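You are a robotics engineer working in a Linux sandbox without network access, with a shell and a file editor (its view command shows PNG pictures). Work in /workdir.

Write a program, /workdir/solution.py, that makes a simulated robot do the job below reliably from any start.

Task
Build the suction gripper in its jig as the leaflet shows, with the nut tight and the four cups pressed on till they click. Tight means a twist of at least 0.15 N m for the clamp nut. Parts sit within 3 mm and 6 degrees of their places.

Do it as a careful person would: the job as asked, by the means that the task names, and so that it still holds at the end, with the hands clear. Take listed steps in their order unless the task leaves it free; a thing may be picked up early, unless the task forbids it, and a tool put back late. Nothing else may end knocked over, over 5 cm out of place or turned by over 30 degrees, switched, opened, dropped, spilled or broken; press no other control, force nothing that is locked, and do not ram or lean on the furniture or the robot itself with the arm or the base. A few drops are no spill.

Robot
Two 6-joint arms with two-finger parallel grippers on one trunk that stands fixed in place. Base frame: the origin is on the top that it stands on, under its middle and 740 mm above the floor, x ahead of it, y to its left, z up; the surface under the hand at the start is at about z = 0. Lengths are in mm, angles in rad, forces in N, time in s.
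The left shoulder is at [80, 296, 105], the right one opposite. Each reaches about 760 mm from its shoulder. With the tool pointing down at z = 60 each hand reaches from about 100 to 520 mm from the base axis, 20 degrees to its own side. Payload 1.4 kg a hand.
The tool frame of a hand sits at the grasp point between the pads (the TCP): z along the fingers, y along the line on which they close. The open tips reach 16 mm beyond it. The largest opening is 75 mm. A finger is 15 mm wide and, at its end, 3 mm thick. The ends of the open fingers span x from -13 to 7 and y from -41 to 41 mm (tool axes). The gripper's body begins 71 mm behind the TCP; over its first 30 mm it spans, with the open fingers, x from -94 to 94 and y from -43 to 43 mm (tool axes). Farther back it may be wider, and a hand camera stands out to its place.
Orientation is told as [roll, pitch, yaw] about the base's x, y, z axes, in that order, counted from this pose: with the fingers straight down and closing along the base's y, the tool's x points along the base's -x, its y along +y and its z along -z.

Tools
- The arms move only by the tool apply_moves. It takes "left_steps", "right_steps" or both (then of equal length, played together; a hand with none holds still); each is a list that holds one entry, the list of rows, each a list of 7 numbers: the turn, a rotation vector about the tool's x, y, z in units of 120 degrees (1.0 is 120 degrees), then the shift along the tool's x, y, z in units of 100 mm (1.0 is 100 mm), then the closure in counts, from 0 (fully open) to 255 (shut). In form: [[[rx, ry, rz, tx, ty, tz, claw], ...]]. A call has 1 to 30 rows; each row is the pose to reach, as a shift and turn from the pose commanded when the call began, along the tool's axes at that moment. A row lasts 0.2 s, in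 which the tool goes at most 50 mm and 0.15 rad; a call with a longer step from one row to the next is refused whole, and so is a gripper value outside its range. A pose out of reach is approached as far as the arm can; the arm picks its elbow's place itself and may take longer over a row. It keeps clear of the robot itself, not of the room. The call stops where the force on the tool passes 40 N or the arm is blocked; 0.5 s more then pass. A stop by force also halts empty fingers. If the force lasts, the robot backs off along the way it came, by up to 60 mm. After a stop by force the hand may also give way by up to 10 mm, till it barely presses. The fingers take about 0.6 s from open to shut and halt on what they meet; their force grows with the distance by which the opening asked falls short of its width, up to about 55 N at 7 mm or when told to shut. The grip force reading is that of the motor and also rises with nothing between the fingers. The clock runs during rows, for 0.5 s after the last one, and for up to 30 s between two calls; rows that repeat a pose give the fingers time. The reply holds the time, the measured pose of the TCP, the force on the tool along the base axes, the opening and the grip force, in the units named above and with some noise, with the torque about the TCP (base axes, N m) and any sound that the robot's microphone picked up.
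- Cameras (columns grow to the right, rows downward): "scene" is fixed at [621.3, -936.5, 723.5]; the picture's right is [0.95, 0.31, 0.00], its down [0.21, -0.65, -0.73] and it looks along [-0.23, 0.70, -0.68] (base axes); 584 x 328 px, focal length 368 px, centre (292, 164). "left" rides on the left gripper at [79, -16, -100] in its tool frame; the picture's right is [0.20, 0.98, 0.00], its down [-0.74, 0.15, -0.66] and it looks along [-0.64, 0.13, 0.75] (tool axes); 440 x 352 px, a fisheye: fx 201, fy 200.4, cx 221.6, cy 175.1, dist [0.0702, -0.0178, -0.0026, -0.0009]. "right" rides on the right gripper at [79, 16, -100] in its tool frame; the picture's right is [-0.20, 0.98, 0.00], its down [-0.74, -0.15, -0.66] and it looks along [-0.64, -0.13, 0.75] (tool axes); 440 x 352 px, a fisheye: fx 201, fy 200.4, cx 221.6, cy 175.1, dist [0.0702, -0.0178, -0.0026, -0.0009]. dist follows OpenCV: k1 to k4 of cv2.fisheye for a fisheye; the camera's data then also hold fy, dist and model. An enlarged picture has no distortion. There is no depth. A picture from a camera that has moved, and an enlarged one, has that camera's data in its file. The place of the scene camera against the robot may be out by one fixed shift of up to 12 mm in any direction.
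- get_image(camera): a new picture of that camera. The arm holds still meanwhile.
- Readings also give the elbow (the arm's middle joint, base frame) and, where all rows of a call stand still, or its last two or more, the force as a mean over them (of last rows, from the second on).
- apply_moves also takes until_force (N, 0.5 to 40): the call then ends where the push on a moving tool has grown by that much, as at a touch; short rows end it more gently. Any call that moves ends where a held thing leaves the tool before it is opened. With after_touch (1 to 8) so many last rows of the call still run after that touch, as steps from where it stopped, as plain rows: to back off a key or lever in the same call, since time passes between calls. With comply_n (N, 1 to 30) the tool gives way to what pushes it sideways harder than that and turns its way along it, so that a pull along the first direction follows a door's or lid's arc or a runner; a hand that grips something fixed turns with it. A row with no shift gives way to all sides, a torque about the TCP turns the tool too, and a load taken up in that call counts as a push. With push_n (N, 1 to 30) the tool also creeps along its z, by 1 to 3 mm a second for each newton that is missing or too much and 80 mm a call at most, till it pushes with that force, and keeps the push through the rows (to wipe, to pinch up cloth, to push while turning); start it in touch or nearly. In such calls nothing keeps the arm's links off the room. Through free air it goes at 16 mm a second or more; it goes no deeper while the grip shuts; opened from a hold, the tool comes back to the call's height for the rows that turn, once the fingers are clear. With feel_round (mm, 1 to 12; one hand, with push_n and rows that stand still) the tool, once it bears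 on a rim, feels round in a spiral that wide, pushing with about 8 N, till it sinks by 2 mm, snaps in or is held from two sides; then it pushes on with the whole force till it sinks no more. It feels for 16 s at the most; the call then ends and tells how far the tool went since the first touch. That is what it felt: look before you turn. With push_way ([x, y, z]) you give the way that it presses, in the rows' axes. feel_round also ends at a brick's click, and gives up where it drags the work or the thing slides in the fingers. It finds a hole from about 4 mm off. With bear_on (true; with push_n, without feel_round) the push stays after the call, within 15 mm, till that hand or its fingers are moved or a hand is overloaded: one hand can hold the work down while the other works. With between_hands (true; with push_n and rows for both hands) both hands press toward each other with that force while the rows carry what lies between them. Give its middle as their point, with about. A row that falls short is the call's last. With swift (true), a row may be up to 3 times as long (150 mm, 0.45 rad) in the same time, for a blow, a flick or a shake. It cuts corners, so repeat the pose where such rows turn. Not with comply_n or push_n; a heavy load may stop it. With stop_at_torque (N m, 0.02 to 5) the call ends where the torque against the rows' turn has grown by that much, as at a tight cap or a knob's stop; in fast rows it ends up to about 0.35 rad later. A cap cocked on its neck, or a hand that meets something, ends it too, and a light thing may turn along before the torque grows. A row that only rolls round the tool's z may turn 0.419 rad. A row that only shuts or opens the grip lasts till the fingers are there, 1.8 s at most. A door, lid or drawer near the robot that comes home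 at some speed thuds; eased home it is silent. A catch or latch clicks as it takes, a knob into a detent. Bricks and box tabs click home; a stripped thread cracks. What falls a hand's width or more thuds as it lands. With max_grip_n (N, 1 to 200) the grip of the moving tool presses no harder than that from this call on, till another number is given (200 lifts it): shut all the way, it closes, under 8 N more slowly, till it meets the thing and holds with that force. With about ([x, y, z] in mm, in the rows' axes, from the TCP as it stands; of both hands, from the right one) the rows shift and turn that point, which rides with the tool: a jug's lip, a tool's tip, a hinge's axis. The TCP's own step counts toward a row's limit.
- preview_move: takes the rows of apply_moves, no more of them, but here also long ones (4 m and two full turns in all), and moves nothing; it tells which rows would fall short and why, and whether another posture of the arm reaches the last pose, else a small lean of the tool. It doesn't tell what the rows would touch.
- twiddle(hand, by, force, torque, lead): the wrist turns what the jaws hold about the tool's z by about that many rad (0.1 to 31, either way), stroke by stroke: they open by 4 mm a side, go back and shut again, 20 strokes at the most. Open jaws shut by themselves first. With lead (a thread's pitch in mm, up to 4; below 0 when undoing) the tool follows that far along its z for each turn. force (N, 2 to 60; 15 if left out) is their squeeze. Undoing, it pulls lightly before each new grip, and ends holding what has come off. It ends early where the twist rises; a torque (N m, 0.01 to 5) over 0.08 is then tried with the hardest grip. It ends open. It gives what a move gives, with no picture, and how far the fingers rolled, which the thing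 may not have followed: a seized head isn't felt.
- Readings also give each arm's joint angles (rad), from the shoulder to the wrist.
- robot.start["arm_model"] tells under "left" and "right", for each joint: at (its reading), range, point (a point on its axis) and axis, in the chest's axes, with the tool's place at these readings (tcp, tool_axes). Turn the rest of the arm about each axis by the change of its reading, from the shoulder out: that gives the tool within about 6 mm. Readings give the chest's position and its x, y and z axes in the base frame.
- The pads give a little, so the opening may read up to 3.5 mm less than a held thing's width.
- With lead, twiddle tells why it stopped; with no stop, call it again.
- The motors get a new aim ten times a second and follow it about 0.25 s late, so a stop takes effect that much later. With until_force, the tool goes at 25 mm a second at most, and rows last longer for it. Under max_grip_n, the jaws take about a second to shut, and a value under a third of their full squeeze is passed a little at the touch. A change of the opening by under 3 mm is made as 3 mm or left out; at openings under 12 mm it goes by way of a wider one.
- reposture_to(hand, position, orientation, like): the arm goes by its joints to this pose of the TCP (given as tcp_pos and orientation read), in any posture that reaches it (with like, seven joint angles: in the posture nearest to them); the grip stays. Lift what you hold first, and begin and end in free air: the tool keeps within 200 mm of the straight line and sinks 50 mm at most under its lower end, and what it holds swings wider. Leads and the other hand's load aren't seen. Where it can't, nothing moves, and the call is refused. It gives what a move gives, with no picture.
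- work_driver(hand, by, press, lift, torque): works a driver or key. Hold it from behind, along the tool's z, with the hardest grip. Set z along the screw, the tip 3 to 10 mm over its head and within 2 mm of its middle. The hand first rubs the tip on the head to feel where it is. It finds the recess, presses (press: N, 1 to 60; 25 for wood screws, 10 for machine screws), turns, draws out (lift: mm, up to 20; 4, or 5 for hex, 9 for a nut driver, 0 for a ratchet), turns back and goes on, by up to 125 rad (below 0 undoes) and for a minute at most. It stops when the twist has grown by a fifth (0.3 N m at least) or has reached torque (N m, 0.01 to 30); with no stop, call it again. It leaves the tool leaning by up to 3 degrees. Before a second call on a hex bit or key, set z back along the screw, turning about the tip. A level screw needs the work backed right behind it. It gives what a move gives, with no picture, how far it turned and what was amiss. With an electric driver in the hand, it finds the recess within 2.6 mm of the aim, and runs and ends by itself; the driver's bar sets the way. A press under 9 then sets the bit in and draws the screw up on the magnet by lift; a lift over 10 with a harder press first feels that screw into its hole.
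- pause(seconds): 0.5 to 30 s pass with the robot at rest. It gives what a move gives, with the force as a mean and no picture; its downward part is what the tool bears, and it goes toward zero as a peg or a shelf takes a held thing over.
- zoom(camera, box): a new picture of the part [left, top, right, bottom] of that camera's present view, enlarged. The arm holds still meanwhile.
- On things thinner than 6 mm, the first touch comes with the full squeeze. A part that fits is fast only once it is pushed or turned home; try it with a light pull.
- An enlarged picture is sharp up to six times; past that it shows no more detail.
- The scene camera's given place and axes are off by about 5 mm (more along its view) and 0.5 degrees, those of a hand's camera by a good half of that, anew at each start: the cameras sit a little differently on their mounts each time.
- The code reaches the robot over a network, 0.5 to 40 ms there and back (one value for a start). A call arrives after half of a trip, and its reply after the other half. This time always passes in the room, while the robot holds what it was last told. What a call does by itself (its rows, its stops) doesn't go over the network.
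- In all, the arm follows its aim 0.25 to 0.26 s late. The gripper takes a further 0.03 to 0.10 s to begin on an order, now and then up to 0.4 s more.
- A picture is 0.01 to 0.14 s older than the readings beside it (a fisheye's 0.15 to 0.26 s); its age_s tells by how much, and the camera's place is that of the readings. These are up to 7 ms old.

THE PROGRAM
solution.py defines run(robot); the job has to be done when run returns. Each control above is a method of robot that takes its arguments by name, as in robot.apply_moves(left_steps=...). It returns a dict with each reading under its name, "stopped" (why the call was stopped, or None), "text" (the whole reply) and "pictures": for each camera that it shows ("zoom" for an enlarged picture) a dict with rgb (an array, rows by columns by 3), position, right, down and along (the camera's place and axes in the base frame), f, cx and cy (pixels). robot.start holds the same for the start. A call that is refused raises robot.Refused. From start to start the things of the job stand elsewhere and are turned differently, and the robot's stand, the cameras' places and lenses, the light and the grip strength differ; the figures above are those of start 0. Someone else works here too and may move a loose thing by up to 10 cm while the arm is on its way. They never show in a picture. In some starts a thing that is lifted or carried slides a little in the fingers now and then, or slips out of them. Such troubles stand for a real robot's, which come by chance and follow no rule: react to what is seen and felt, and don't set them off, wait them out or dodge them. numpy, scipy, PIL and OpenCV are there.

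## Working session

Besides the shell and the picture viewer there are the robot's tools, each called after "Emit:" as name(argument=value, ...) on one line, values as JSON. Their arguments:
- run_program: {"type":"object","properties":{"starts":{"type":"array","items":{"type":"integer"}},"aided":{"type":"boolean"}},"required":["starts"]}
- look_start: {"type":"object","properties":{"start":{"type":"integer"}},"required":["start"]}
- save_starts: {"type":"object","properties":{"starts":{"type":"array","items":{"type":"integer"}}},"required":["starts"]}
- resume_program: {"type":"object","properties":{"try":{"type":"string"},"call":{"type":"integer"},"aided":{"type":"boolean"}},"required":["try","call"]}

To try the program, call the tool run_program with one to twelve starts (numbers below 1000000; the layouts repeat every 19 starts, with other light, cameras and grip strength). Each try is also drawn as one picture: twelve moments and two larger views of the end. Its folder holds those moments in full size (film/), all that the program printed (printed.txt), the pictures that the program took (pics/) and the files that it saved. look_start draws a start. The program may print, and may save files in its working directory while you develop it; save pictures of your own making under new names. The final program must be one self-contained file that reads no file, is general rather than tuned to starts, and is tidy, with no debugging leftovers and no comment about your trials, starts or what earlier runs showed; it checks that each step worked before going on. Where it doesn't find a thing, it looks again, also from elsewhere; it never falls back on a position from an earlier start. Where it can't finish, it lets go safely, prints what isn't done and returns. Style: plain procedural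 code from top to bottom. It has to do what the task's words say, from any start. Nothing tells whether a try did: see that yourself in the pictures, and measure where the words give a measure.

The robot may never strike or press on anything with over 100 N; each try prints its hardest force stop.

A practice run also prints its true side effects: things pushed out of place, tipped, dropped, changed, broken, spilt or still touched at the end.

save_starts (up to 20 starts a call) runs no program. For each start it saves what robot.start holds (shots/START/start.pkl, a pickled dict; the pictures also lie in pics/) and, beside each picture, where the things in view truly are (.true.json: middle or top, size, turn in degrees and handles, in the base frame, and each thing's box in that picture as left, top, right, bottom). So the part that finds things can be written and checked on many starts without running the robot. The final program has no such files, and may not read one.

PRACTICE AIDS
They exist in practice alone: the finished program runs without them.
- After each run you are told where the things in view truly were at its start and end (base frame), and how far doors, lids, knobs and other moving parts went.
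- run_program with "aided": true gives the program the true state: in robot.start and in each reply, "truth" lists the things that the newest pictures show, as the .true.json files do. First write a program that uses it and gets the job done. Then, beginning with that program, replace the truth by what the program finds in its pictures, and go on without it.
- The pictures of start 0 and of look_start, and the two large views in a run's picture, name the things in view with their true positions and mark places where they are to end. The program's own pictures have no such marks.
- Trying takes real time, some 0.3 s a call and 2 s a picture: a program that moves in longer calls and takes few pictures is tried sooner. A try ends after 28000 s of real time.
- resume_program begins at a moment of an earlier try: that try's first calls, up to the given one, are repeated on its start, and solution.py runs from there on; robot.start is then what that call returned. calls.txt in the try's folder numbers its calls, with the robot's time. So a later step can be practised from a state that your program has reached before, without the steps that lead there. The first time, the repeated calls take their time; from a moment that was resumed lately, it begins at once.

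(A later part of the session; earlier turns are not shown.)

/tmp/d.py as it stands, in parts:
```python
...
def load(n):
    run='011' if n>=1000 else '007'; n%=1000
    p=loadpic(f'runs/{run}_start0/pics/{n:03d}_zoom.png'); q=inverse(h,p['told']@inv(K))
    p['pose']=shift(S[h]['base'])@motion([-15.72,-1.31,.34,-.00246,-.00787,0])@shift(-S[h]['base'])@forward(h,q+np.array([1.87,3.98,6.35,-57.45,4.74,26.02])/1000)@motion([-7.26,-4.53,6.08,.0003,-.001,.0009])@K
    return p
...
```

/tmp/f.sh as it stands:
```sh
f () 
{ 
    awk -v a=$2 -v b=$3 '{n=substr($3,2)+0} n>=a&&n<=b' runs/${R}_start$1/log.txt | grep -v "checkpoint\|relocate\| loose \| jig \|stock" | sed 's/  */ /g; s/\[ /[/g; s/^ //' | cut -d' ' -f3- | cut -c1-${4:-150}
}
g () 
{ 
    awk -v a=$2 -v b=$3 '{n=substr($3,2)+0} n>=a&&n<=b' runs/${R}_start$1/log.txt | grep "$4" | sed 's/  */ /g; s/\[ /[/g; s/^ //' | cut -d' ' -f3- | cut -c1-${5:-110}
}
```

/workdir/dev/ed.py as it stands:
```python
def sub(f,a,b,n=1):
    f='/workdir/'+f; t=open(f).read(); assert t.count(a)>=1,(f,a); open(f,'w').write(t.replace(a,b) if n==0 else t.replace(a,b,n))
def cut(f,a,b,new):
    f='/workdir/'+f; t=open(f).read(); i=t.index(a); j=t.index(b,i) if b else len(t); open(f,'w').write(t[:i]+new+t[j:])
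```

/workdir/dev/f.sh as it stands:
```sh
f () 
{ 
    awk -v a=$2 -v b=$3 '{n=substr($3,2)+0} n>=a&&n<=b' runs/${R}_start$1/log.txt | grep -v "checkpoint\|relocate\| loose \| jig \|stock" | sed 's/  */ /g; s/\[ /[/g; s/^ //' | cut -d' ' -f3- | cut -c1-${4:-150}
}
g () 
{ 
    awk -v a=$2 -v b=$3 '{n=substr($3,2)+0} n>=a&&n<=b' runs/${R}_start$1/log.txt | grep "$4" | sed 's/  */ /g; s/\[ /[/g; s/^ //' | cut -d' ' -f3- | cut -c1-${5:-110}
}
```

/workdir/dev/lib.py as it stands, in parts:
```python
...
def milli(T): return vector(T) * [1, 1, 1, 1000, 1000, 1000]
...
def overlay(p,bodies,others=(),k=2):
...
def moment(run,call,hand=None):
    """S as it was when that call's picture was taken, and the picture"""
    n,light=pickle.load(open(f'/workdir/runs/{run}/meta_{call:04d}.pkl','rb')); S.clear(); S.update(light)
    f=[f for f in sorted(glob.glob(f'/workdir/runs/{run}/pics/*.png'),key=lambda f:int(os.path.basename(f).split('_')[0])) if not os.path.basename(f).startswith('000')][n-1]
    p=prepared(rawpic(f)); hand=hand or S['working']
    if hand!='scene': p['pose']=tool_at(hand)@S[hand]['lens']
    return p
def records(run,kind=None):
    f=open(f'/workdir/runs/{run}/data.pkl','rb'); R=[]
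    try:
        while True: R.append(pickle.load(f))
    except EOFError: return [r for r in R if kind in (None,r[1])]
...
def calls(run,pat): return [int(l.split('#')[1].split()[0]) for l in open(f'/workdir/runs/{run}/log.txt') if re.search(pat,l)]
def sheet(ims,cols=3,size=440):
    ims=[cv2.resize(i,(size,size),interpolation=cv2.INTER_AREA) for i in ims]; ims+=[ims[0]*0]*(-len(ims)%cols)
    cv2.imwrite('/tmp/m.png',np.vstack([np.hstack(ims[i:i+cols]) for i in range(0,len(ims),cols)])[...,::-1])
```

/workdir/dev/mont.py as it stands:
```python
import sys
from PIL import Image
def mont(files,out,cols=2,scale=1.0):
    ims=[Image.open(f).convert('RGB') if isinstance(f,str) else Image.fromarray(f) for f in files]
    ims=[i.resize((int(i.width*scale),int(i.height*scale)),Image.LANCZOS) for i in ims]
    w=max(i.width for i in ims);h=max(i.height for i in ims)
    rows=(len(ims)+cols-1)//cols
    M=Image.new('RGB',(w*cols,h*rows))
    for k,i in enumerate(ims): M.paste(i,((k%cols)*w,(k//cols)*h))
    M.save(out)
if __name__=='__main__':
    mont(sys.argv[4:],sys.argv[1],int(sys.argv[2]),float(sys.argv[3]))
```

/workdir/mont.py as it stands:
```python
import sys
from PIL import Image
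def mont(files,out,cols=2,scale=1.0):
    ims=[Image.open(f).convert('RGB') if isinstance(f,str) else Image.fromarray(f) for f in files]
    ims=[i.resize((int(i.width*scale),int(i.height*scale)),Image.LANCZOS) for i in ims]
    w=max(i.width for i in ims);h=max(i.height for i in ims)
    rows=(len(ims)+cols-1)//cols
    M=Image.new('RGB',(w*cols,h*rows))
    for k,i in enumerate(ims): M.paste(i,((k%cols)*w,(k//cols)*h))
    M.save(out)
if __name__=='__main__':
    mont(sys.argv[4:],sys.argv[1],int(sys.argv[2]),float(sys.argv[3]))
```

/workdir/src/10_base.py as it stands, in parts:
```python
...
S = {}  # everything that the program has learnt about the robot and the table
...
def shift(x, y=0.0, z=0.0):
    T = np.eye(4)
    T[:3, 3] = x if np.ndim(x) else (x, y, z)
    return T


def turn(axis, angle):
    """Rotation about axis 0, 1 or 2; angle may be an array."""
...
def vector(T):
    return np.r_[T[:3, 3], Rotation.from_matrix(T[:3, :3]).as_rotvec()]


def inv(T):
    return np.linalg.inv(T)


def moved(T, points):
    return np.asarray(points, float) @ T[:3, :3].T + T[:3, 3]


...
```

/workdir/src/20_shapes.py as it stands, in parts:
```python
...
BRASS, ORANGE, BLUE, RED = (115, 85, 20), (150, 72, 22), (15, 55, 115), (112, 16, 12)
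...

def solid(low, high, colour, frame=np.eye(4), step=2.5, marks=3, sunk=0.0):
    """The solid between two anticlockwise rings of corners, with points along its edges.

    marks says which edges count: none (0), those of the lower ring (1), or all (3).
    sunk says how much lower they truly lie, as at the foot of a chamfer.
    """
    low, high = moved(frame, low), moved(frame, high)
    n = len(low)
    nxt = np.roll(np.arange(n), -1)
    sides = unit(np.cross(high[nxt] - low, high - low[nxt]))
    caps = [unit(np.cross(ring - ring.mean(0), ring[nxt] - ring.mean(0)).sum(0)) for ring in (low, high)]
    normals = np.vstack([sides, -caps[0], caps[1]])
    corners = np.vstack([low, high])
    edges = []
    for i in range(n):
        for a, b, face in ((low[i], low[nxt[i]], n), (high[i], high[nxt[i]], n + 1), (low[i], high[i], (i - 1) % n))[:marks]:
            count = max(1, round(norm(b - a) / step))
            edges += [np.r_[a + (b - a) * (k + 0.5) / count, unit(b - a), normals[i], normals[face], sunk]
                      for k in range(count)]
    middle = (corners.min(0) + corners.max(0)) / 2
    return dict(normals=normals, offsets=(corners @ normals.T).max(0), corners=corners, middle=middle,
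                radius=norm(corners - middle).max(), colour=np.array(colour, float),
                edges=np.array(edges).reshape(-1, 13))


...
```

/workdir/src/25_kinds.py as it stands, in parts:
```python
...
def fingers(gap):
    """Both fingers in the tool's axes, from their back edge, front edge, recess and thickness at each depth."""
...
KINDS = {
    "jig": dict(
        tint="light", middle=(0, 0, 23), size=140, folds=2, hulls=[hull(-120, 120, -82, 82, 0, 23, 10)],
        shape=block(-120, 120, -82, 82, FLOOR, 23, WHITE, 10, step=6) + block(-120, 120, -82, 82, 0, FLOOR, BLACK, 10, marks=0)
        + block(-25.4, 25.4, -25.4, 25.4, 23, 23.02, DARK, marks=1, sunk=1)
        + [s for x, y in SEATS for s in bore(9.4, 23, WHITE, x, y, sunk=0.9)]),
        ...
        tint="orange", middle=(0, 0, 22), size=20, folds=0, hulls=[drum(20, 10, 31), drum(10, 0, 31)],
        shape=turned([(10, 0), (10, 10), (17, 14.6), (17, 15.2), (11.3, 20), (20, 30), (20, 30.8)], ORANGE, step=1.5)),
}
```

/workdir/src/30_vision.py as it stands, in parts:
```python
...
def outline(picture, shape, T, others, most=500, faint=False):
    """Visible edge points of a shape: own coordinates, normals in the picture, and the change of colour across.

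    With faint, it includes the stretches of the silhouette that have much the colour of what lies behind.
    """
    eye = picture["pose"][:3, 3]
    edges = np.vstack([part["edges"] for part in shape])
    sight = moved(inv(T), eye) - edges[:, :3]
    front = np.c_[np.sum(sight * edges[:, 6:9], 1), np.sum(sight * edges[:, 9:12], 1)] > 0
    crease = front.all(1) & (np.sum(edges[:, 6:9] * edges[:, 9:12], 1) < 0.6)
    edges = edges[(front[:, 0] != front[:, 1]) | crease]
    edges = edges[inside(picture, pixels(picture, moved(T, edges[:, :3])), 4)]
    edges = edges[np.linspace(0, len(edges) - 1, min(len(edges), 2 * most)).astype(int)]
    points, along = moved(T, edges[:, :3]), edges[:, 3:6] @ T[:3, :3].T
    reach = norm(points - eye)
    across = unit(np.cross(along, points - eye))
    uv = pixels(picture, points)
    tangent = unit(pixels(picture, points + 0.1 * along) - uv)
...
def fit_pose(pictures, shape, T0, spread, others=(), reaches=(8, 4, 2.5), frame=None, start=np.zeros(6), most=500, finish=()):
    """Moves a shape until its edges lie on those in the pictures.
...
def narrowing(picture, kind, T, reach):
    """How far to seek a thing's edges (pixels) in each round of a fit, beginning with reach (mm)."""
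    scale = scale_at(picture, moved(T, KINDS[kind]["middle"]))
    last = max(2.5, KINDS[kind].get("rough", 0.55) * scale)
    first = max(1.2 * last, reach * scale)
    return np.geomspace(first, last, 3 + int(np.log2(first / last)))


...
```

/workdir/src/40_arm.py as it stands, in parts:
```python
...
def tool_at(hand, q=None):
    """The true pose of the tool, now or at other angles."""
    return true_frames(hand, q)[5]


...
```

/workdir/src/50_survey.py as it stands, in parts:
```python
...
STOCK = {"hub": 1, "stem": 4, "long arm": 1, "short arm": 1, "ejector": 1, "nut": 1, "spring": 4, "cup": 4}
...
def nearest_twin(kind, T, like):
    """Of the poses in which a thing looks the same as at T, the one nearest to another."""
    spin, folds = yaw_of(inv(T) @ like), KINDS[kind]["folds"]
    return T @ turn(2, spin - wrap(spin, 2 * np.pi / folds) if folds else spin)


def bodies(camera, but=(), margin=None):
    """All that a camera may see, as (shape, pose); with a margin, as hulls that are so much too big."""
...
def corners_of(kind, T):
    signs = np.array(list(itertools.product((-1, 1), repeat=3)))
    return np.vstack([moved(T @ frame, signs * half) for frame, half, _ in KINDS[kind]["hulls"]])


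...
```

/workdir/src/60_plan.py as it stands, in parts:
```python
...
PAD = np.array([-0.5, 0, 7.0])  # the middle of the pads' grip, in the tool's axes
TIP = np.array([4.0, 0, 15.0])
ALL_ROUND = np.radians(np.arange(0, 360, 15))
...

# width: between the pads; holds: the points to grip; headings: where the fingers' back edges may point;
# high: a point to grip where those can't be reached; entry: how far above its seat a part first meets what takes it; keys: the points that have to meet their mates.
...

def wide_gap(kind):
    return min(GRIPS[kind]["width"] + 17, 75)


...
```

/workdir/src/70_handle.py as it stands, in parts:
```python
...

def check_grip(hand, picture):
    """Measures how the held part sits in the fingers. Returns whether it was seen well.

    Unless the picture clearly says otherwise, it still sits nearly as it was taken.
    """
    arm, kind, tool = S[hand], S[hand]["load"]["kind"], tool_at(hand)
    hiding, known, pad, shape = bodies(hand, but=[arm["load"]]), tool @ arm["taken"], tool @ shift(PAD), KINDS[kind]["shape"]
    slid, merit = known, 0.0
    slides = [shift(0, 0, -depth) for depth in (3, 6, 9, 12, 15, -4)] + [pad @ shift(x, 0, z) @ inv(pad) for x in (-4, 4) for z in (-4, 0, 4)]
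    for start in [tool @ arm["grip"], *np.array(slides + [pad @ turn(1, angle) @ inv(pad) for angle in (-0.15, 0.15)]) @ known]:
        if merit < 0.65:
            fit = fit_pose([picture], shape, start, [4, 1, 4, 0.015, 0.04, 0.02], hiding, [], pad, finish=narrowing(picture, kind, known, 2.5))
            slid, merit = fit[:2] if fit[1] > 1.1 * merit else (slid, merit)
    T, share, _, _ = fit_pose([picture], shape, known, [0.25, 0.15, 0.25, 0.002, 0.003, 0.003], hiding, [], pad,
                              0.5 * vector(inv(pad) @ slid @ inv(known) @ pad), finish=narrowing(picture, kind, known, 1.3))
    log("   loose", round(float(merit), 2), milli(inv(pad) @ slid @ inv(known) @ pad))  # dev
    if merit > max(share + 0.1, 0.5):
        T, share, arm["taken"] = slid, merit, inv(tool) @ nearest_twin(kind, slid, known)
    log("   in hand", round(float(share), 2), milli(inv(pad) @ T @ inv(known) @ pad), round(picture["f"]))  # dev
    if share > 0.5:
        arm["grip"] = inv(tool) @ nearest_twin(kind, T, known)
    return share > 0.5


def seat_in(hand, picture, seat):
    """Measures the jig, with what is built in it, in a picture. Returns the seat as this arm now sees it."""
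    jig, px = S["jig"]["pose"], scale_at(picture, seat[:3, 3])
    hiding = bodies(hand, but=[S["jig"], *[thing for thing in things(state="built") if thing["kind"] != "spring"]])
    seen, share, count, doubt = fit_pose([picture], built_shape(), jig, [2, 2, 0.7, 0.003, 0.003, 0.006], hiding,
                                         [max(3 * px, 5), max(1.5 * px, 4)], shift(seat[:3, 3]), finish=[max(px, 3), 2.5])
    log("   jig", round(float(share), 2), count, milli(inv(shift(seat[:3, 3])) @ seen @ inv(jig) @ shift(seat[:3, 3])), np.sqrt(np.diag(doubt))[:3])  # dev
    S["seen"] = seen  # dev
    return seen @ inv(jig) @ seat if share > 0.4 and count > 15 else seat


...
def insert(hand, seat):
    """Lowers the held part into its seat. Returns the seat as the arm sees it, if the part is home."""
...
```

View /tmp/m.png

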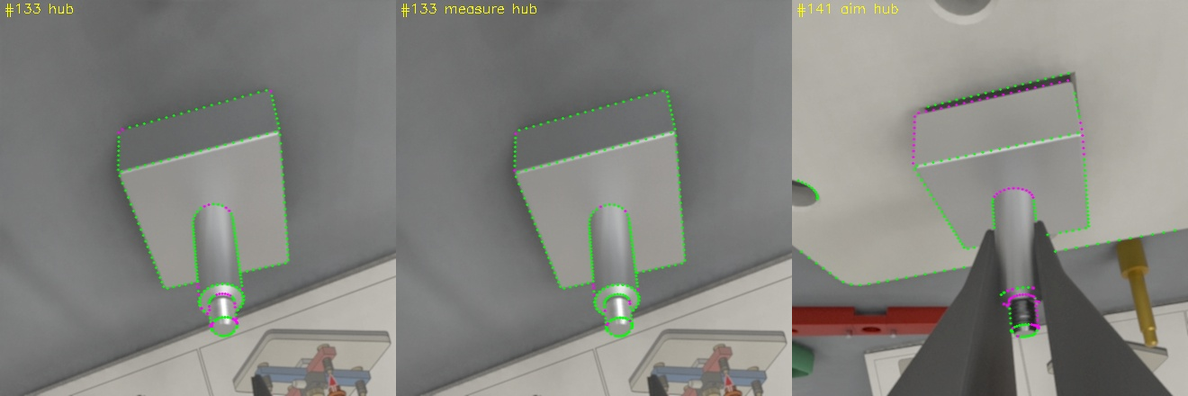

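```bash
cd /workdir && cat > /tmp/t1.py <<'E'
exec(open('/workdir/dev/lib.py').read())
run='040_start202'
p=moment(run,141); h=S['working']; seat=S['front']@shift(0,0,10.5)
for r in records(run,'send'):
    if 138<=r[0]<=148:
        c,_,hand,rows,q,F,gap=r
        z=[(tool_at(h,x)@S[h]['grip'])[2,3]-10.5 for x in rows]
        print(c,np.round(z,1),'end',((inv(seat)@tool_at(h,q)@S[h]['grip'])[:3,3]),(q-rows[-1])*1000,F,gap)
E
python3 /tmp/t1.py; sed -n '138,147p' runs/040_start202/calls.txt | cut -c1-150
```

```text
138 [21.5  9.2 21.9 21.9 30.3] end [-144.8   165.96   25.87] [-1.82  2.09 11.01 -0.3  -0.76  0.14] [-5.5 -7.6 -5.9] 13.0
139 [ 70.1  97.7 122.5 144.5 130.5 114.1  97.5  80.9  64.2  47.5  47.5  42.5] end [ 0.23 -7.37 35.33] [-1.39 13.41  6.47 14.38 12.38 13.  ] [ 2.5  0.6 -0.7] 13.0
140 [33.5 26.9 26.9 24.5] end [-0.53 -6.02 21.49] [ 0.44  4.24  2.12 16.93  8.59  7.42] [ 0.5 -0.5 -0.8] 13.0
142 [35.8 43.2 21.6 18.9 16.1 13.4 10.7  8.   8.  16.5] end [-2.34 -2.62 14.32] [ 0.42  0.81  4.77  8.19 -3.76 -2.12] [-0.5 -0.9 -1.5] 13.0
143 [35.1 45.7 24.  21.2 18.5 15.7 13.  10.2 10.2 18.8] end [-1.26  1.33 17.18] [-2.49  0.95  2.51 10.17 -9.27 -6.21] [ 0.1  0.6 -1.2] 13.0
144 [36.1 45.7 24.  21.2 18.5 15.7 13.  10.3 10.3 18.9] end [-1.17  1.15 16.75] [-3.38  2.88  1.27 12.9  -8.55 -2.16] [ 1.  -0.4 -0.3] 13.0
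145 [36.1 45.9 24.2 21.5 18.7 15.9 13.2 10.5 10.5 19.1] end [-0.96  1.99 17.4 ] [-1.52  0.75  2.45 10.54 -6.12 -6.11] [ 0.9  0.3 -0.9] 13.0
147 [9.1 6.3 3.5 0.7 0.7 6.4] end [-1.58  1.18 13.8 ] [  0.25 -22.2   -0.6    1.08  -1.51  -0.22] [-5.6 -3.5  1.5] 13.0
148 [ 1.3  4.6  5.2  3.4  0.6 -1.6 -2.1 -0.6  2.2  4.6  5.1  3.4  0.6 -1.6 -2.1 -0.6  2.1  1.3  1.3] end [-1.52  0.92 13.71] [ -1.32 -27.39  -9.27 -15.34  -1.2   -0.06] [-2.  -1.9  3.4] 13.0
138 220.8 s apply_moves
139 223.9 s apply_moves
140 225.2 s apply_moves
141 225.2 s zoom
142 228.1 s apply_moves
143 230.6 s apply_moves
144 233.2 s apply_moves
145 235.7 s apply_moves
146 235.8 s zoom
147 238.6 s apply_moves
```

```bash
cd /workdir && source dev/f.sh; R=040; g 207 585 645 "sunk\|down\|in hand\|loose\|closed\|plan\|UNLOAD\|measure" 120; echo; g 197 300 372 "sunk\|down\|in hand\|loose\|closed\|plan\|UNLOAD\|measure" 120
```

```text
#585 loose 0.33 [0.86 -0.32 2.86 -6.65 24.42 9.63]
#585 in hand 0.2 [0.3 0.02 0.22 -0.05 0.1 0.1 ] 654
#586 sunk [4.37 -1.01 11.35 -0.75 -10.62 -0.32] [-2.5 -4.3 0.8]
#586 checkpoint sunk cup
#591 loose 0.38 [1.58 -0.18 1.3 -4.21 25.74 8.89]
#591 in hand 0.22 [0.33 0.01 0.19 0.02 -0.12 -0.07] 647
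#593 loose 0.31 [3.16 0.81 -2.49 -3.12 26.97 7.55]
#593 in hand 0.16 [0.23 0. 0.16 0.01 -0.14 0. ] 654
#594 sunk [2.82 1.46 11.58 3.74 -13.18 -6.7 ] [-2.2 -4.5 2.2]
#594 checkpoint sunk cup
#599 loose 0.33 [4.7 0.09 -4.61 -10.45 23.96 19.53]
#599 in hand 0.24 [0.31 0.03 0.21 -0.07 -0.13 0.22] 652
#602 loose 0.35 [4.47 0.02 -4.18 -11.76 26.67 21.49]
#602 in hand 0.19 [0.32 0.02 0.19 0.16 0.13 -0.34] 654
#605 loose 0.35 [4.67 0.09 -4.45 -13.32 30.03 24.44]
#605 in hand 0.19 [0.32 0. 0.18 0.07 -0.37 -0.17] 655
#606 sunk [-0.49 -2.43 5.12 -6.77 12.42 -6.75] [-0.8 -2.5 1.4]
#606 checkpoint sunk cup
#608 down [1.67 -2.74 5.16 -6.17 -14.54 -6.46] [0. -1.4 5.9]
#614 loose 0.32 [3.15 0.71 -2.33 -5.34 48.68 6.82]
#614 in hand 0.17 [0.22 0.03 0.16 -0.06 -0.73 0.15] 652
#617 loose 0.35 [3.11 0.61 -2.22 -8.21 53.65 19.03]
#617 in hand 0.23 [0.24 -0.02 0.12 0.09 0.06 -0.27] 653
#619 loose 0.33 [1.37 -0.44 1.72 -7.23 37.97 12.4 ]
#619 in hand 0.17 [0.23 0.03 0.16 -0.09 -0.72 0.19] 654
#620 sunk [5.17 0.2 11.34 -1.34 -11.69 -4.06] [-2.5 -4.1 0.9]
#620 checkpoint sunk cup
#625 loose 0.31 [3.34 0.78 -2.77 -6.51 51.04 10.09]
#625 in hand 0.2 [0.12 0.03 0.09 0.04 -0.52 -0.08] 650
#627 loose 0.32 [3.68 0.6 -3.21 -5.05 63.82 8.6 ]
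#627 in hand 0.17 [0.09 0.04 0.07 0.05 -0.4 -0.08] 654
#630 loose 0.34 [3.09 0.96 -2.45 -8.99 51.21 15.63]
#630 in hand 0.2 [0.13 0.05 0.11 -0.09 -0.76 0.2 ] 656
#631 sunk [2.1 0.75 11.18 1.54 -18.69 -3.9 ] [-4.1 -5.7 0.5]
#631 checkpoint sunk cup
#637 down [3.52 -3.56 5.42 -18.98 -17.89 -12.96] [1.3 1.4 5.7]
#641 UNLOAD cup 38.0

#302 loose 0.45 [2.48 -0.17 16.59 11.3 4.29 -4.46]
#302 in hand 0.15 [-0.07 0.01 -0.03 -0.07 -0.03 0.03] 618
#308 loose 0.41 [2. -0.06 12.17 7.11 20.45 -2.95]
#308 in hand 0.15 [-0.03 0.01 -0.02 -0.14 0.13 0.07] 618
#314 loose 0.43 [1.91 -0.1 12.3 6.24 18.82 -2.6 ]
#314 in hand 0.15 [-0.02 0.01 -0.02 -0.15 0.18 0.08] 618
#315 sunk [-1.77 2.3 22.88 16.7 14.06 3.9 ] [-4.8 -0.5 4.6]
#315 checkpoint sunk stem
#320 loose 0.48 [2.61 -0.02 12.75 -0.94 67.08 0.03]
#320 in hand 0.13 [-0. 0.01 0.02 -0. -0.24 0. ] 618
#326 loose 0.42 [1.92 -0.06 12.15 6.89 23.05 -3.01]
#326 in hand 0.13 [-0.04 0.01 -0.03 -0.17 0.14 0.08] 618
#332 loose 0.44 [1.84 -0.09 12.31 7.22 21.2 -3.09]
#332 in hand 0.15 [-0.02 0.01 -0.03 -0.13 0.22 0.06] 618
#338 loose 0.4 [0.47 0.01 4.2 7.2 3.42 -2.93]
#338 in hand 0.14 [-0. 0.01 -0. -0.06 0.09 0.03] 618
#339 sunk [-0.31 2.58 22.8 19.34 3.88 -3.4 ] [-6.3 -0.7 5.2]
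#339 checkpoint sunk stem
#344 loose 0.46 [2.84 0.05 12.22 -2.2 65.84 0.68]
#344 in hand 0.15 [-0.01 0.02 -0.02 -0.19 0.17 0.1 ] 618
#350 loose 0.41 [1.55 -0.22 12.47 5.14 8.78 -2.21]
#350 in hand 0.15 [-0.03 0.02 0.01 -0.05 -0.13 0.03] 618
#356 loose 0.41 [0.11 -0.08 5.11 8.41 5.94 -3.41]
#356 in hand 0.15 [-0.03 -0.01 -0.01 0.07 -0.12 -0.03] 618
#362 loose 0.44 [2.95 -0.18 17.32 9.34 10.91 -3.71]
#362 in hand 0.15 [0.01 -0.02 0.03 0.1 -0.27 -0.06] 618
#363 sunk [-0.75 2.94 22.62 27.87 10.27 1.78] [-7. -1.5 4.9]
#363 checkpoint sunk stem
#366 UNLOAD stem 8.6
```

```bash
cd /workdir && source dev/f.sh; R=040; g 207 560 584 "sunk\|down\|in hand\|loose\|closed\|plan\|UNLOAD\|measure" 120;  g 197 280 301 "sunk\|down\|in hand\|loose\|closed\|plan\|UNLOAD\|measure" 120; a=(runs/040_start207/v05[678]*aim*cup.jpg); b=(runs/040_start197/v0[23][089]*aim*stem.jpg); python3 dev/mont.py /tmp/m.png 3 0.9 ${a[0]} ${a[1]} runs/040_start207/v0605*.jpg  runs/040_start197/v029*aim*stem.jpg runs/040_start197/v0302*.jpg runs/040_start197/v0314*.jpg; echo ${a[@]} ${b[@]} | tr ' ' '\n' | cut -d/ -f3 | tr '\n' ' '
```

```text
#565 closed 28.4 [3.1 0.48 1.3 -3.51 6.86 -2.43] [2.86 -0.03 1.3 -4.33 6.27 -4.3 ]
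#570 loose 0.37 [3.85 -0.09 -2.86 -8.16 1.79 11.87]
#570 in hand 0.19 [0.14 0.01 0.15 -0.05 0.06 0.16] 648
#573 loose 0.34 [1.31 -0.45 1.99 -7.33 14.98 12.23]
#573 in hand 0.18 [0.22 -0.02 0.13 0.03 -0.63 -0.1 ] 656
#575 loose 0.37 [1.69 -0.7 1.37 -7.46 13.74 11.78]
#575 in hand 0.17 [0.23 -0.04 0.13 0.12 -0.17 -0.32] 656
#576 sunk [2.89 1.15 11.44 2.82 -19.23 0. ] [-2.8 -3.6 1.7]
#576 checkpoint sunk cup
#581 loose 0.36 [2.28 0.95 -3.38 -7.46 -111.99 10.71]
#581 in hand 0.22 [0.13 0.02 0.15 0.05 0.1 -0.08] 652
#583 loose 0.32 [0.96 -0.24 2.58 -6.63 27.97 10.97]
#583 in hand 0.19 [0.25 0.02 0.17 -0.14 -0.25 0.32] 652
#284 loose 0.43 [2.29 0.05 12.21 5.04 36.54 -2.32]
#284 in hand 0.14 [-0.04 0.04 0.01 -0.25 -0.22 0.13] 619
#290 loose 0.39 [1.82 -0.06 12.25 10.39 9.66 -4.21]
#290 in hand 0.16 [-0.02 0.02 -0.02 -0.11 0.09 0.06] 619
#291 sunk [-0.77 2.37 22.96 25.77 4.53 -0.81] [-7.2 -0.9 4.3]
#291 checkpoint sunk stem
#296 loose 0.42 [3.32 0.21 11.55 -0.95 58.78 0.05]
#296 in hand 0.17 [0.01 0.02 0.03 -0.08 -0.32 0.05] 618
v0570_aim_cup.jpg v0573_aim_cup.jpg v0575_aim_cup.jpg v0581_aim_cup.jpg v0583_aim_cup.jpg v0585_aim_cup.jpg v0284_aim_stem.jpg v0290_aim_stem.jpg v0296_aim_stem.jpg v0302_aim_stem.jpg v0308_aim_stem.jpg v0389_aim_stem.jpg v0393_aim_stem.jpg v0399_aim_stem.jpg 
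```

View /tmp/m.png

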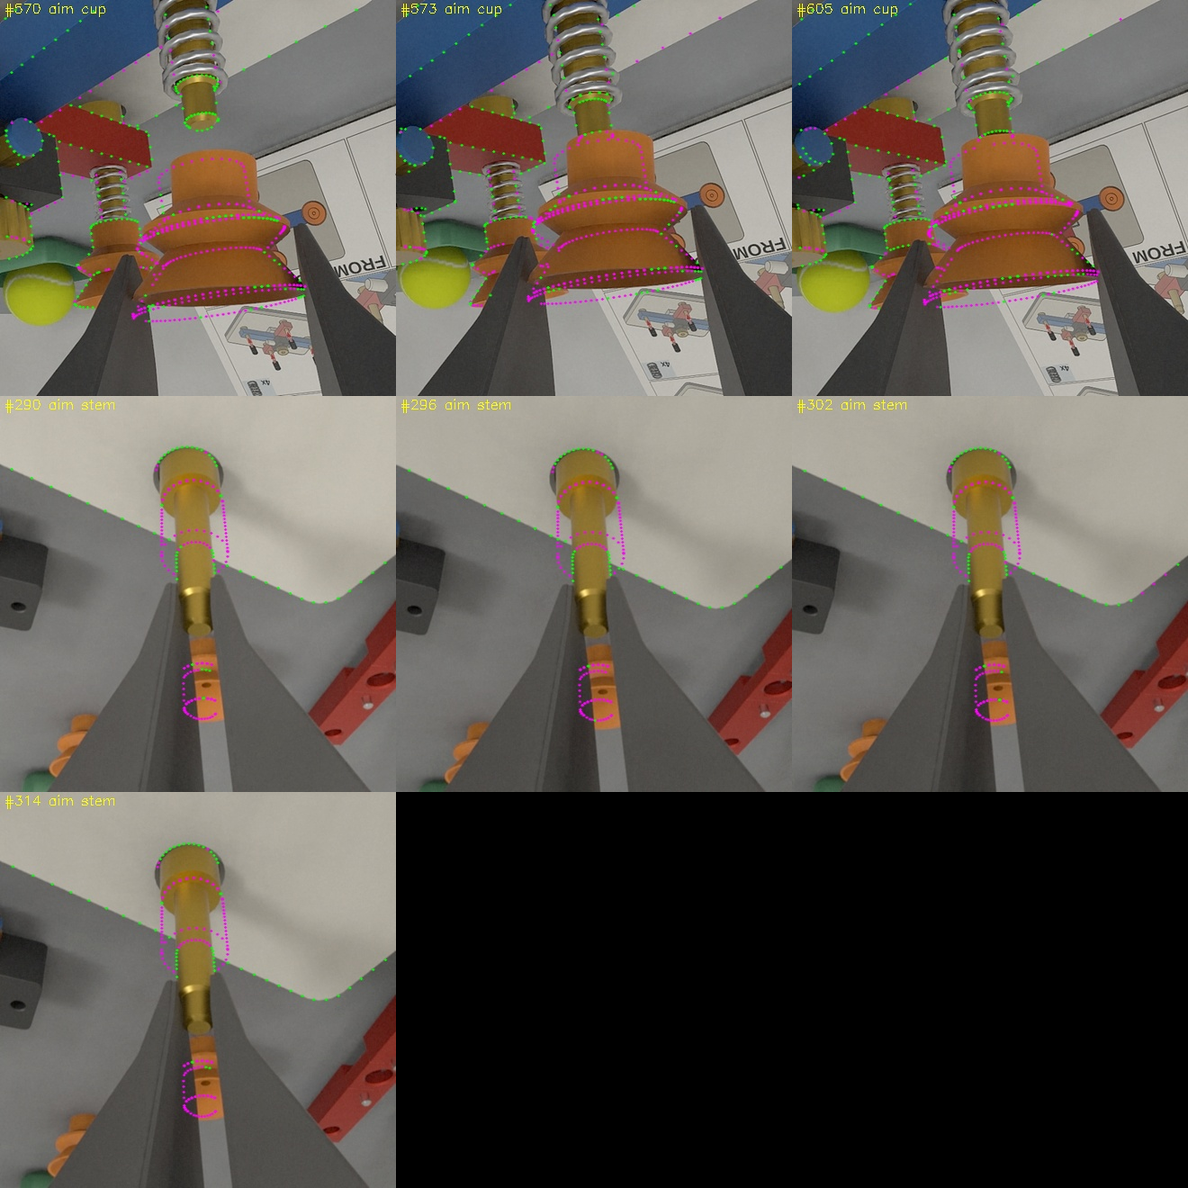

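```bash
cd /workdir && cat > /tmp/e1.py <<'E'
import sys; sys.path.insert(0,'/workdir/dev')
from ed import *
cut('src/70_handle.py','def check_grip','def seat_in','''def check_grip(hand, picture):
    """Measures how the held part sits in the fingers. Returns whether it was seen well.

    Unless the picture clearly shows that it has slid or turned, it still sits nearly as it was taken.
    """
    arm, kind, tool = S[hand], S[hand]["load"]["kind"], tool_at(hand)
    hiding, known, shape = bodies(hand, but=[arm["load"]]), tool @ arm["taken"], KINDS[kind]["shape"]
    pad, play = shift(moved(tool, PAD)) @ turn(2, np.arctan2(-tool[0, 1], tool[1, 1])), np.array(GRIPS[kind]["play"])
    depths = np.arange(3, corners_of(kind, known)[:, 2].max() - moved(tool, TIP)[2], 3)
    turns = [pad @ turn(axis, k * play[3 + axis]) @ inv(pad) for axis in np.flatnonzero(play[3:] > 0.05) for k in (1, -1, 2, -2)]
    slid, merit = known, 0.0
    for start in [tool @ arm["grip"], *np.array([shift(0, 0, -depth) for depth in (*depths, -3, -6)] + turns) @ known]:
        if merit < 0.7:
            fit = fit_pose([picture], shape, start, play, hiding, [], pad, finish=narrowing(picture, kind, known, 2.5))
            slid, merit = fit[:2] if fit[1] > merit + 0.1 else (slid, merit)
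    T, share, _, _ = fit_pose([picture], shape, known, [0.25, 0.15, 0.25, 0.002, 0.003, 0.003], hiding, [], pad,
                              0.5 * vector(inv(pad) @ slid @ inv(known) @ pad), finish=narrowing(picture, kind, known, 1.3))
    log("   loose", round(float(merit), 2), milli(inv(pad) @ slid @ inv(known) @ pad))  # dev
    S["loose"] = merit, share, milli(inv(pad) @ slid @ inv(known) @ pad)  # dev
    if merit > max(share + 0.15, 0.5):
        log("SLID", kind, round(float(share), 2), round(float(merit), 2), milli(inv(pad) @ slid @ inv(known) @ pad))  # dev
        T, share, arm["taken"] = slid, merit, inv(tool) @ nearest_twin(kind, slid, known)
    log("   in hand", round(float(share), 2), milli(inv(pad) @ T @ inv(known) @ pad), round(picture["f"]))  # dev
    if share > 0.5:
        arm["grip"] = inv(tool) @ nearest_twin(kind, T, known)
    return share > 0.5


''')
cut('src/60_plan.py','# width: between','def wide_gap','''FIRM, SNUG = (2, 1, 4, 0.015, 0.04, 0.02), (0.6, 0.4, 3, 0.005, 0.01, 0.005)

# width: between the pads; holds: the points to grip; high: points to grip where those can't be reached;
# headings: where the fingers' back edges may point; play: how far a part may shift and turn in the fingers;
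# entry: how far above its seat it first meets what takes it; keys: the points that have to meet their mates.
GRIPS = {
    "hub": dict(width=14, holds=[(0, 0, 42)], high=[(0, 0, 52)], headings=ALL_ROUND, play=(2, 1, 4, 0.015, 0.04, 0.07),
                entry=12.5, keys=[(25, 25, 0), (-25, -25, 0)]),
    "stem": dict(width=10, holds=[(0, 0, 42)], high=[(0, 0, 55)], headings=ALL_ROUND, play=FIRM, entry=12.5, keys=[(0, 0, 0)]),
    "long arm": dict(width=24, holds=[(-23, 0, 13), (23, 0, 13)], headings=[0, np.pi], play=(2, 1, 4, 0.015, 0.06, 0.02),
                     entry=49, keys=[(95, 0, 0), (-95, 0, 0)]),
    "short arm": dict(width=24, holds=[(0, y, 13) for y in (-32, -26, 26, 32)], headings=[np.pi / 2, -np.pi / 2],
                      play=(2, 1, 4, 0.015, 0.06, 0.02), entry=49, keys=[(0, 60, 0), (0, -60, 0)]),
    "ejector": dict(width=48, holds=[(0, 0, 14)], headings=[0, np.pi], play=FIRM, entry=31, keys=[(0, 17, 0), (0, -17, 0)]),
    "nut": dict(width=30, holds=[(0, 0, 14)], headings=ALL_ROUND, play=SNUG, entry=9, keys=[(0, 0, 0)]),
    "spring": dict(width=16, holds=[(0, 0, 15)], high=[(0, 0, 21)], headings=ALL_ROUND, play=SNUG, entry=33, keys=[(0, 0, 0)]),
    "cup": dict(width=40, squeeze=18, give=12, holds=[(0, 0, 22)], high=[(0, 0, 28)], headings=ALL_ROUND,
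                play=(2, 1.5, 3, 0.07, 0.1, 0.02), entry=9, keys=[(0, 0, 0)]),
}


''')
E
python3 /tmp/e1.py
cat > dev/t_grip.py <<'E'
exec(open('/workdir/dev/lib.py').read())
from multiprocessing import Pool
log=lambda *a:None
def one(job):
    run,c=job
    p=moment(run,c); h=S['working']; kind=S[h]['load']['kind']; t=time.time()
    ok=check_grip(h,p); m,s,v=S['loose']
    return run[-3:],c,kind,ok,m,s,v,time.time()-t
jobs=[]
for d in sorted(glob.glob('/workdir/runs/%s_*'%sys.argv[1])):
    run=os.path.basename(d); jobs+=[(run,c) for c in calls(run,'in hand')]
with Pool(4) as P: R=P.map(one,jobs)
pickle.dump(R,open('/tmp/grip.pkl','wb'))
last=None
for r in R:
    if r[4]>max(r[5]+.15,.5) or not r[3]:
        key=(r[0],r[2],r[3])
        if key!=last or r[1]>lc+60: print(r[0],r[1],r[2],'SLID' if r[3] else 'UNSEEN','%.2f>%.2f'%(r[5],r[4]),r[6].round(1)); n=0
        last=key; lc=r[1]
for k in STOCK:
    x=[r for r in R if r[2]==k]; print(k,len(x),'slid',sum(r[4]>max(r[5]+.15,.5) for r in x),'unseen',sum(not r[3] for r in x),'t %.1f'%np.mean([r[7] for r in x]))
E
nproc; time python3 dev/t_grip.py 040
```

```text
2
191 273 short arm SLID 0.72>0.91 [-0.6 -0.3 -0.5 -0.6 -5.1  5.4]
191 592 cup UNSEEN 0.43>0.56 [  0.5  -0.4   0.4 -17.5  -5.1  -4.2]
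191 624 cup SLID 0.48>0.65 [ 0.3  0.2  0.3 18.1 29.8  0.3]
193 264 stem SLID 0.34>0.76 [-0.2 -0.3 -1.1  5.2  0.6  1.2]
193 335 short arm SLID 0.28>0.92 [ 1.1 -0.3  0.8  2.4 -0.3 19.3]
193 384 nut SLID 0.32>0.92 [-0.  -0.1  1.6  0.6 -2.  -0. ]
193 629 cup SLID 0.22>0.72 [  0.1   0.7   1.8  97.1 -20.7   1.3]
196 362 short arm SLID 0.65>0.92 [ 1.4 -0.1  0.2 -3.9 -0.6  2.9]
196 573 spring SLID 0.61>0.85 [-0.  -0.2  1.3 -0.4  0.5 -0. ]
196 683 cup SLID 0.35>0.59 [-0.1  1.4 -0.4 70.8 27.6  0.5]
197 236 stem SLID 0.16>0.82 [  0.6   0.  -24.3   8.6  -7.8   1.7]
197 683 spring SLID 0.56>0.74 [ 0.2  0.2 -2.9  0.2  0.9 -0. ]
197 890 cup UNSEEN 0.40>0.54 [-0.5  0.   0.1 -8.1 30.4  0.5]
202 146 hub SLID 0.30>0.65 [   1.4   -0.2   -1.5    1.5   20.6 -111. ]
202 498 nut SLID 0.28>0.89 [ 0.2 -0.1  1.5  0.6  1.4  0. ]
202 662 spring SLID 0.38>0.63 [ 0.1 -0.   1.1 -0.4  0.2 -0. ]
202 790 cup UNSEEN 0.48>0.55 [ 1.9 -0.2 -0.4 -0.5  4.6 -0.9]
203 170 hub SLID 0.25>0.75 [ 2.  -0.3 -0.   2.6  8.4  4.5]
203 216 stem SLID 0.31>0.87 [ 0.9 -0.2  0.7  4.2 -2.4  1.1]
203 312 short arm SLID 0.56>0.86 [ 1.7 -0.3  0.4 -2.  -4.8  4.6]
203 334 ejector SLID 0.12>0.91 [-1.5 -0.4 -0.3  0.3  0.6 -3.4]
205 203 stem SLID 0.33>0.91 [ 0.   0.1  1.5  1.3 -7.6 -0.7]
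207 251 short arm SLID 0.53>0.94 [ 0.4 -0.3  0.5 -2.1 -4.1 13.4]
207 462 spring SLID 0.42>0.87 [-0.  -0.3 -2.7 -0.9 -1.1  0. ]
207 516 cup UNSEEN 0.50>0.51 [ 1.5 -0.3 -0.9 -5.2 -0.1 -4.2]
207 573 cup SLID 0.20>0.55 [  0.8   0.5  -2.  102.8   4.2  -6.5]
207 581 cup UNSEEN 0.21>0.43 [-2.4  0.3 -1.3 67.5 22.7  0.5]
207 605 cup SLID 0.19>0.50 [  1.8   0.2  -1.3 105.   41.    0.1]
207 614 cup UNSEEN 0.18>0.36 [-0.2  1.1 -1.4 69.3 64.8 -1.3]
207 617 cup SLID 0.23>0.55 [-2.6  0.6 -1.4 94.9 79.  -2.4]
207 627 cup UNSEEN 0.17>0.32 [-1.7  0.9 -1.1 48.5 73.  -0.7]
208 320 short arm SLID 0.46>0.91 [ -1.1  -0.1  -0.3  -7.1  -0.7 -10.1]
208 351 ejector SLID 0.67>0.83 [ 0.6 -0.3  0.3  0.1 15.1  0.2]
hub 52 slid 16 unseen 0 t 1.2
stem 117 slid 30 unseen 0 t 0.6
long arm 22 slid 0 unseen 0 t 0.4
short arm 28 slid 6 unseen 0 t 0.3
ejector 21 slid 2 unseen 0 t 0.4
nut 22 slid 2 unseen 0 t 0.3
spring 79 slid 5 unseen 0 t 0.4
cup 79 slid 16 unseen 17 t 2.3
real	1m57.871s
user	3m37.705s
sys	0m2.579s
```

```bash
cd /workdir && cat > /tmp/t2.py <<'E'
exec(open('/workdir/dev/lib.py').read())
log=lambda *a:None
ims=[]
for run,c in (('207',573),('207',614),('207',516),('191',592),('197',890),('193',629)):
    p=moment('040_start'+run,c); hand=S['working']; arm=S[hand]; kind='cup'; tool=tool_at(hand)
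    hiding, known, shape = bodies(hand, but=[arm["load"]]), tool @ arm["taken"], KINDS[kind]["shape"]
    pad, play = shift(moved(tool, PAD)) @ turn(2, np.arctan2(-tool[0, 1], tool[1, 1])), np.array(GRIPS[kind]["play"])
    a=fit_pose([p],shape,known,play,hiding,narrowing(p,kind,known,4),pad)
    b=fit_pose([p],shape,known,play,hiding,narrowing(p,kind,known,4),pad,finish=narrowing(p,kind,known,1.0))
    print(run,c,arm['gap'],'%.2f'%a[1],a[2],milli(inv(pad)@a[0]@inv(known)@pad).round(1),'%.2f'%b[1],b[2],milli(inv(pad)@b[0]@inv(known)@pad).round(1))
    ims.append(overlay(p,[(shape,b[0])],hiding)[150:-130,140:-140])
sheet(ims,3,420)
E
python3 /tmp/t2.py
```

```text
207 573 38.3 0.43 160 [  1.    0.4  -2.4 108.2 -17.2  -0.7] 0.47 174 [  0.9   0.4  -2.3 106.5 -16.6  -1.2]
207 614 38.3 0.42 157 [  0.8   0.3  -2.4 106.2  40.6   1.1] 0.43 162 [ -0.1   0.5  -2.1 103.4  54.6  -2.7]
207 516 37.6 0.59 133 [  0.8  -0.4  -0.8   4.7 -11.5  -1.3] 0.58 148 [ 0.7 -0.4 -0.7  3.3 -7.2 -1.2]
191 592 38.4 0.48 112 [  0.8  -0.5   0.1 -16.1 -12.4   0.1] 0.55 135 [  0.5  -0.4   0.3 -17.2  -6.5  -3.7]
197 890 37.2 0.48 118 [  0.7   0.1  -0.9 -18.   -4.4  -0.8] 0.55 151 [  0.7   0.   -0.8 -12.5   2.8  -0.5]
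193 629 37.7 0.61 120 [  0.1   0.7   1.8  96.7 -22.2   2.2] 0.71 143 [  0.1   0.7   1.8  97.2 -20.8   1.2]
```

View /tmp/m.png

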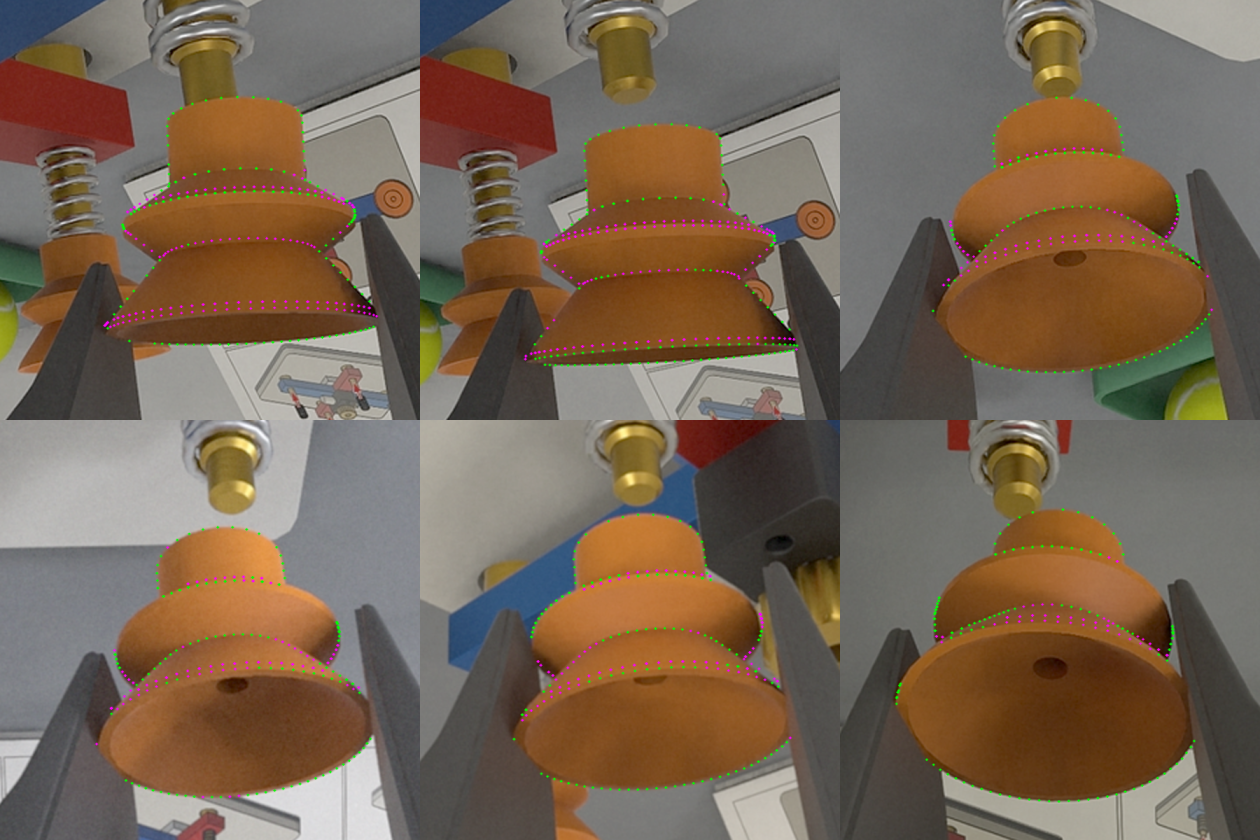

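```bash
cd /workdir && cat > /tmp/e2.py <<'E'
import sys; sys.path.insert(0,'/workdir/dev')
from ed import *
sub('src/20_shapes.py','marks=3, sunk=0.0):','marks=3, sunk=0.0, sharp=True):')
sub('src/20_shapes.py','''    sunk says how much lower they truly lie, as at the foot of a chamfer.
''','''    sunk says how much lower they truly lie, as at the foot of a chamfer. Unless they are sharp, they show only in silhouette.
''')
sub('src/20_shapes.py','colour=np.array(colour, float),\n','colour=np.array(colour, float), sharp=sharp,\n')
sub('src/30_vision.py','''    crease = front.all(1) & (np.sum''','''    sharp = np.concatenate([np.full(len(part["edges"]), part["sharp"]) for part in shape])
    crease = sharp & front.all(1) & (np.sum''')
sub('src/25_kinds.py','(20, 30.8)], ORANGE, step=1.5)','(20, 30.8)], ORANGE, step=1.5, sharp=False)')
sub('dev/t_grip.py',"for c in calls(run,'in hand')]","for c in calls(run,'in hand') if len(sys.argv)<3 or glob.glob('/workdir/runs/%s/v%04d_aim_%s.jpg'%(run,c,sys.argv[2]))]")
sub('dev/t_grip.py',"for k in STOCK:","for k in sys.argv[2:] or STOCK:")
E
python3 /tmp/e2.py; python3 dev/t_grip.py 040 cup; python3 - <<'E'
import pickle,numpy as np
np.set_printoptions(precision=1,suppress=True,linewidth=200)
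R=pickle.load(open('/tmp/grip.pkl','rb'))
print(np.percentile([r[4] for r in R],[0,10,50,90])*100,np.percentile([r[5] for r in R],[0,10,50,90])*100)
for r in R:
    if r[0]=='207' and r[1]>560 and r[1]<640: print(r[1],'%.2f'%r[4],r[6])
E
```

```text
191 563 cup SLID 0.60>0.79 [ 1.4 -0.3 -0.7 13.7 18.7 -0.5]
193 629 cup SLID 0.18>0.80 [  0.1   0.7   1.8  97.7 -22.3   2.1]
196 683 cup SLID 0.41>0.59 [ 0.1  1.3 -0.5 71.  22.8  1.1]
197 863 cup SLID 0.51>0.73 [  1.4  -0.5  -1.2 -21.1  -5.4   2.5]
202 790 cup UNSEEN 0.42>0.57 [ 1.9 -0.2 -0.3 -2.3  9.1 -2.2]
207 570 cup SLID 0.19>0.57 [-1.8  0.4 -1.4 93.5 23.1  0.3]
207 573 cup UNSEEN 0.20>0.48 [-1.3  0.7 -1.5 96.2 24.9  0.8]
207 581 cup SLID 0.20>0.53 [-1.9  0.4 -1.5 93.4 35.4  0.5]
207 591 cup UNSEEN 0.20>0.43 [-0.7 -0.2 -2.1 43.1 54.   0.7]
207 593 cup SLID 0.15>0.50 [-1.7  0.7 -1.5 91.8 57.3  0.2]
207 602 cup UNSEEN 0.18>0.40 [ 1.   0.8 -1.4 74.5  6.5 -0.9]
207 617 cup SLID 0.20>0.59 [  0.1   0.5  -1.9 105.3  63.8  -2. ]
207 627 cup UNSEEN 0.16>0.42 [-0.9  0.1 -1.9 65.7 71.1 -0. ]
cup 79 slid 23 unseen 11 t 2.9
[40.1 49.9 69.6 83.7] [13.1 18.5 59.3 81. ]
570 0.57 [-1.8  0.4 -1.4 93.5 23.1  0.3]
573 0.48 [-1.3  0.7 -1.5 96.2 24.9  0.8]
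575 0.48 [-1.3  0.7 -1.5 95.5 24.5 -0.2]
581 0.53 [-1.9  0.4 -1.5 93.4 35.4  0.5]
583 0.54 [-1.8  0.5 -1.4 95.2 36.1 -1.3]
585 0.54 [-1.9  0.4 -1.5 90.7 34.9 -0.5]
591 0.43 [-0.7 -0.2 -2.1 43.1 54.   0.7]
593 0.50 [-1.7  0.7 -1.5 91.8 57.3  0.2]
599 0.58 [  0.3   0.4  -2.  106.2  53.5  -7.1]
602 0.40 [ 1.   0.8 -1.4 74.5  6.5 -0.9]
605 0.48 [-1.5  0.2 -1.7 77.1 57.7  1.1]
614 0.44 [-2.   0.7 -1.3 64.6 55.8 -2.5]
617 0.59 [  0.1   0.5  -1.9 105.3  63.8  -2. ]
619 0.60 [  0.2   0.4  -2.  105.1  64.6  -4.9]
625 0.60 [ -0.5   0.5  -1.9 108.9  78.1  -5.4]
627 0.42 [-0.9  0.1 -1.9 65.7 71.1 -0. ]
630 0.43 [-1.  -0.1 -1.9 53.1 64.9  1. ]
```

```bash
cd /workdir && sed -i "s/(('207',573)/(('207',602),('207',627),('202',790),('196',683),('207',573)/" /tmp/t2.py && python3 /tmp/t2.py
```

```text
207 602 38.3 0.47 115 [  0.7   0.4  -2.4 107.6  30.8   0.1] 0.54 133 [  0.7   0.4  -2.3 106.5  30.9   0.2]
207 627 38.3 0.50 123 [  0.6   0.4  -2.4 107.   53.    0.2] 0.52 129 [  0.5   0.4  -2.3 105.4  52.5  -0.3]
202 790 38.4 0.47 107 [  2.   -0.3  -0.6   2.3 -10.1   0.3] 0.55 128 [ 1.9 -0.2 -0.6 -4.2 -9.6 -0.8]
196 683 37.4 0.56 133 [ 0.4  1.3 -0.6 70.  16.6  1.1] 0.59 145 [ 0.1  1.3 -0.5 70.3 22.5  1. ]
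207 573 38.3 0.52 126 [  0.6   0.4  -2.1 107.9  -0.7  -2.4] 0.62 153 [  0.7   0.4  -2.  105.7   4.6  -2.6]
207 614 38.3 0.50 120 [  0.8   0.3  -2.4 105.6  41.7   0.6] 0.53 129 [  0.7   0.4  -2.4 103.4  40.5  -0. ]
207 516 37.6 0.64 104 [  0.8  -0.4  -0.8   3.  -10.2   1. ] 0.62 118 [ 0.8 -0.3 -0.7 -1.9 -7.4  1.2]
191 592 38.4 0.58 96 [  0.8  -0.5   0.1 -16.1 -11.6  -0.9] 0.60 110 [  0.6  -0.4   0.3 -18.  -10.2  -2.1]
197 890 37.2 0.56 101 [  0.7   0.1  -0.8 -19.   -3.6  -0.1] 0.67 139 [ 0.9 -0.1 -0.8 -8.1  5.4  1.1]
193 629 37.7 0.62 92 [  0.2   0.7   1.7  97.8 -25.8   1.7] 0.80 116 [  0.1   0.7   1.8  97.6 -22.5   2.2]
```

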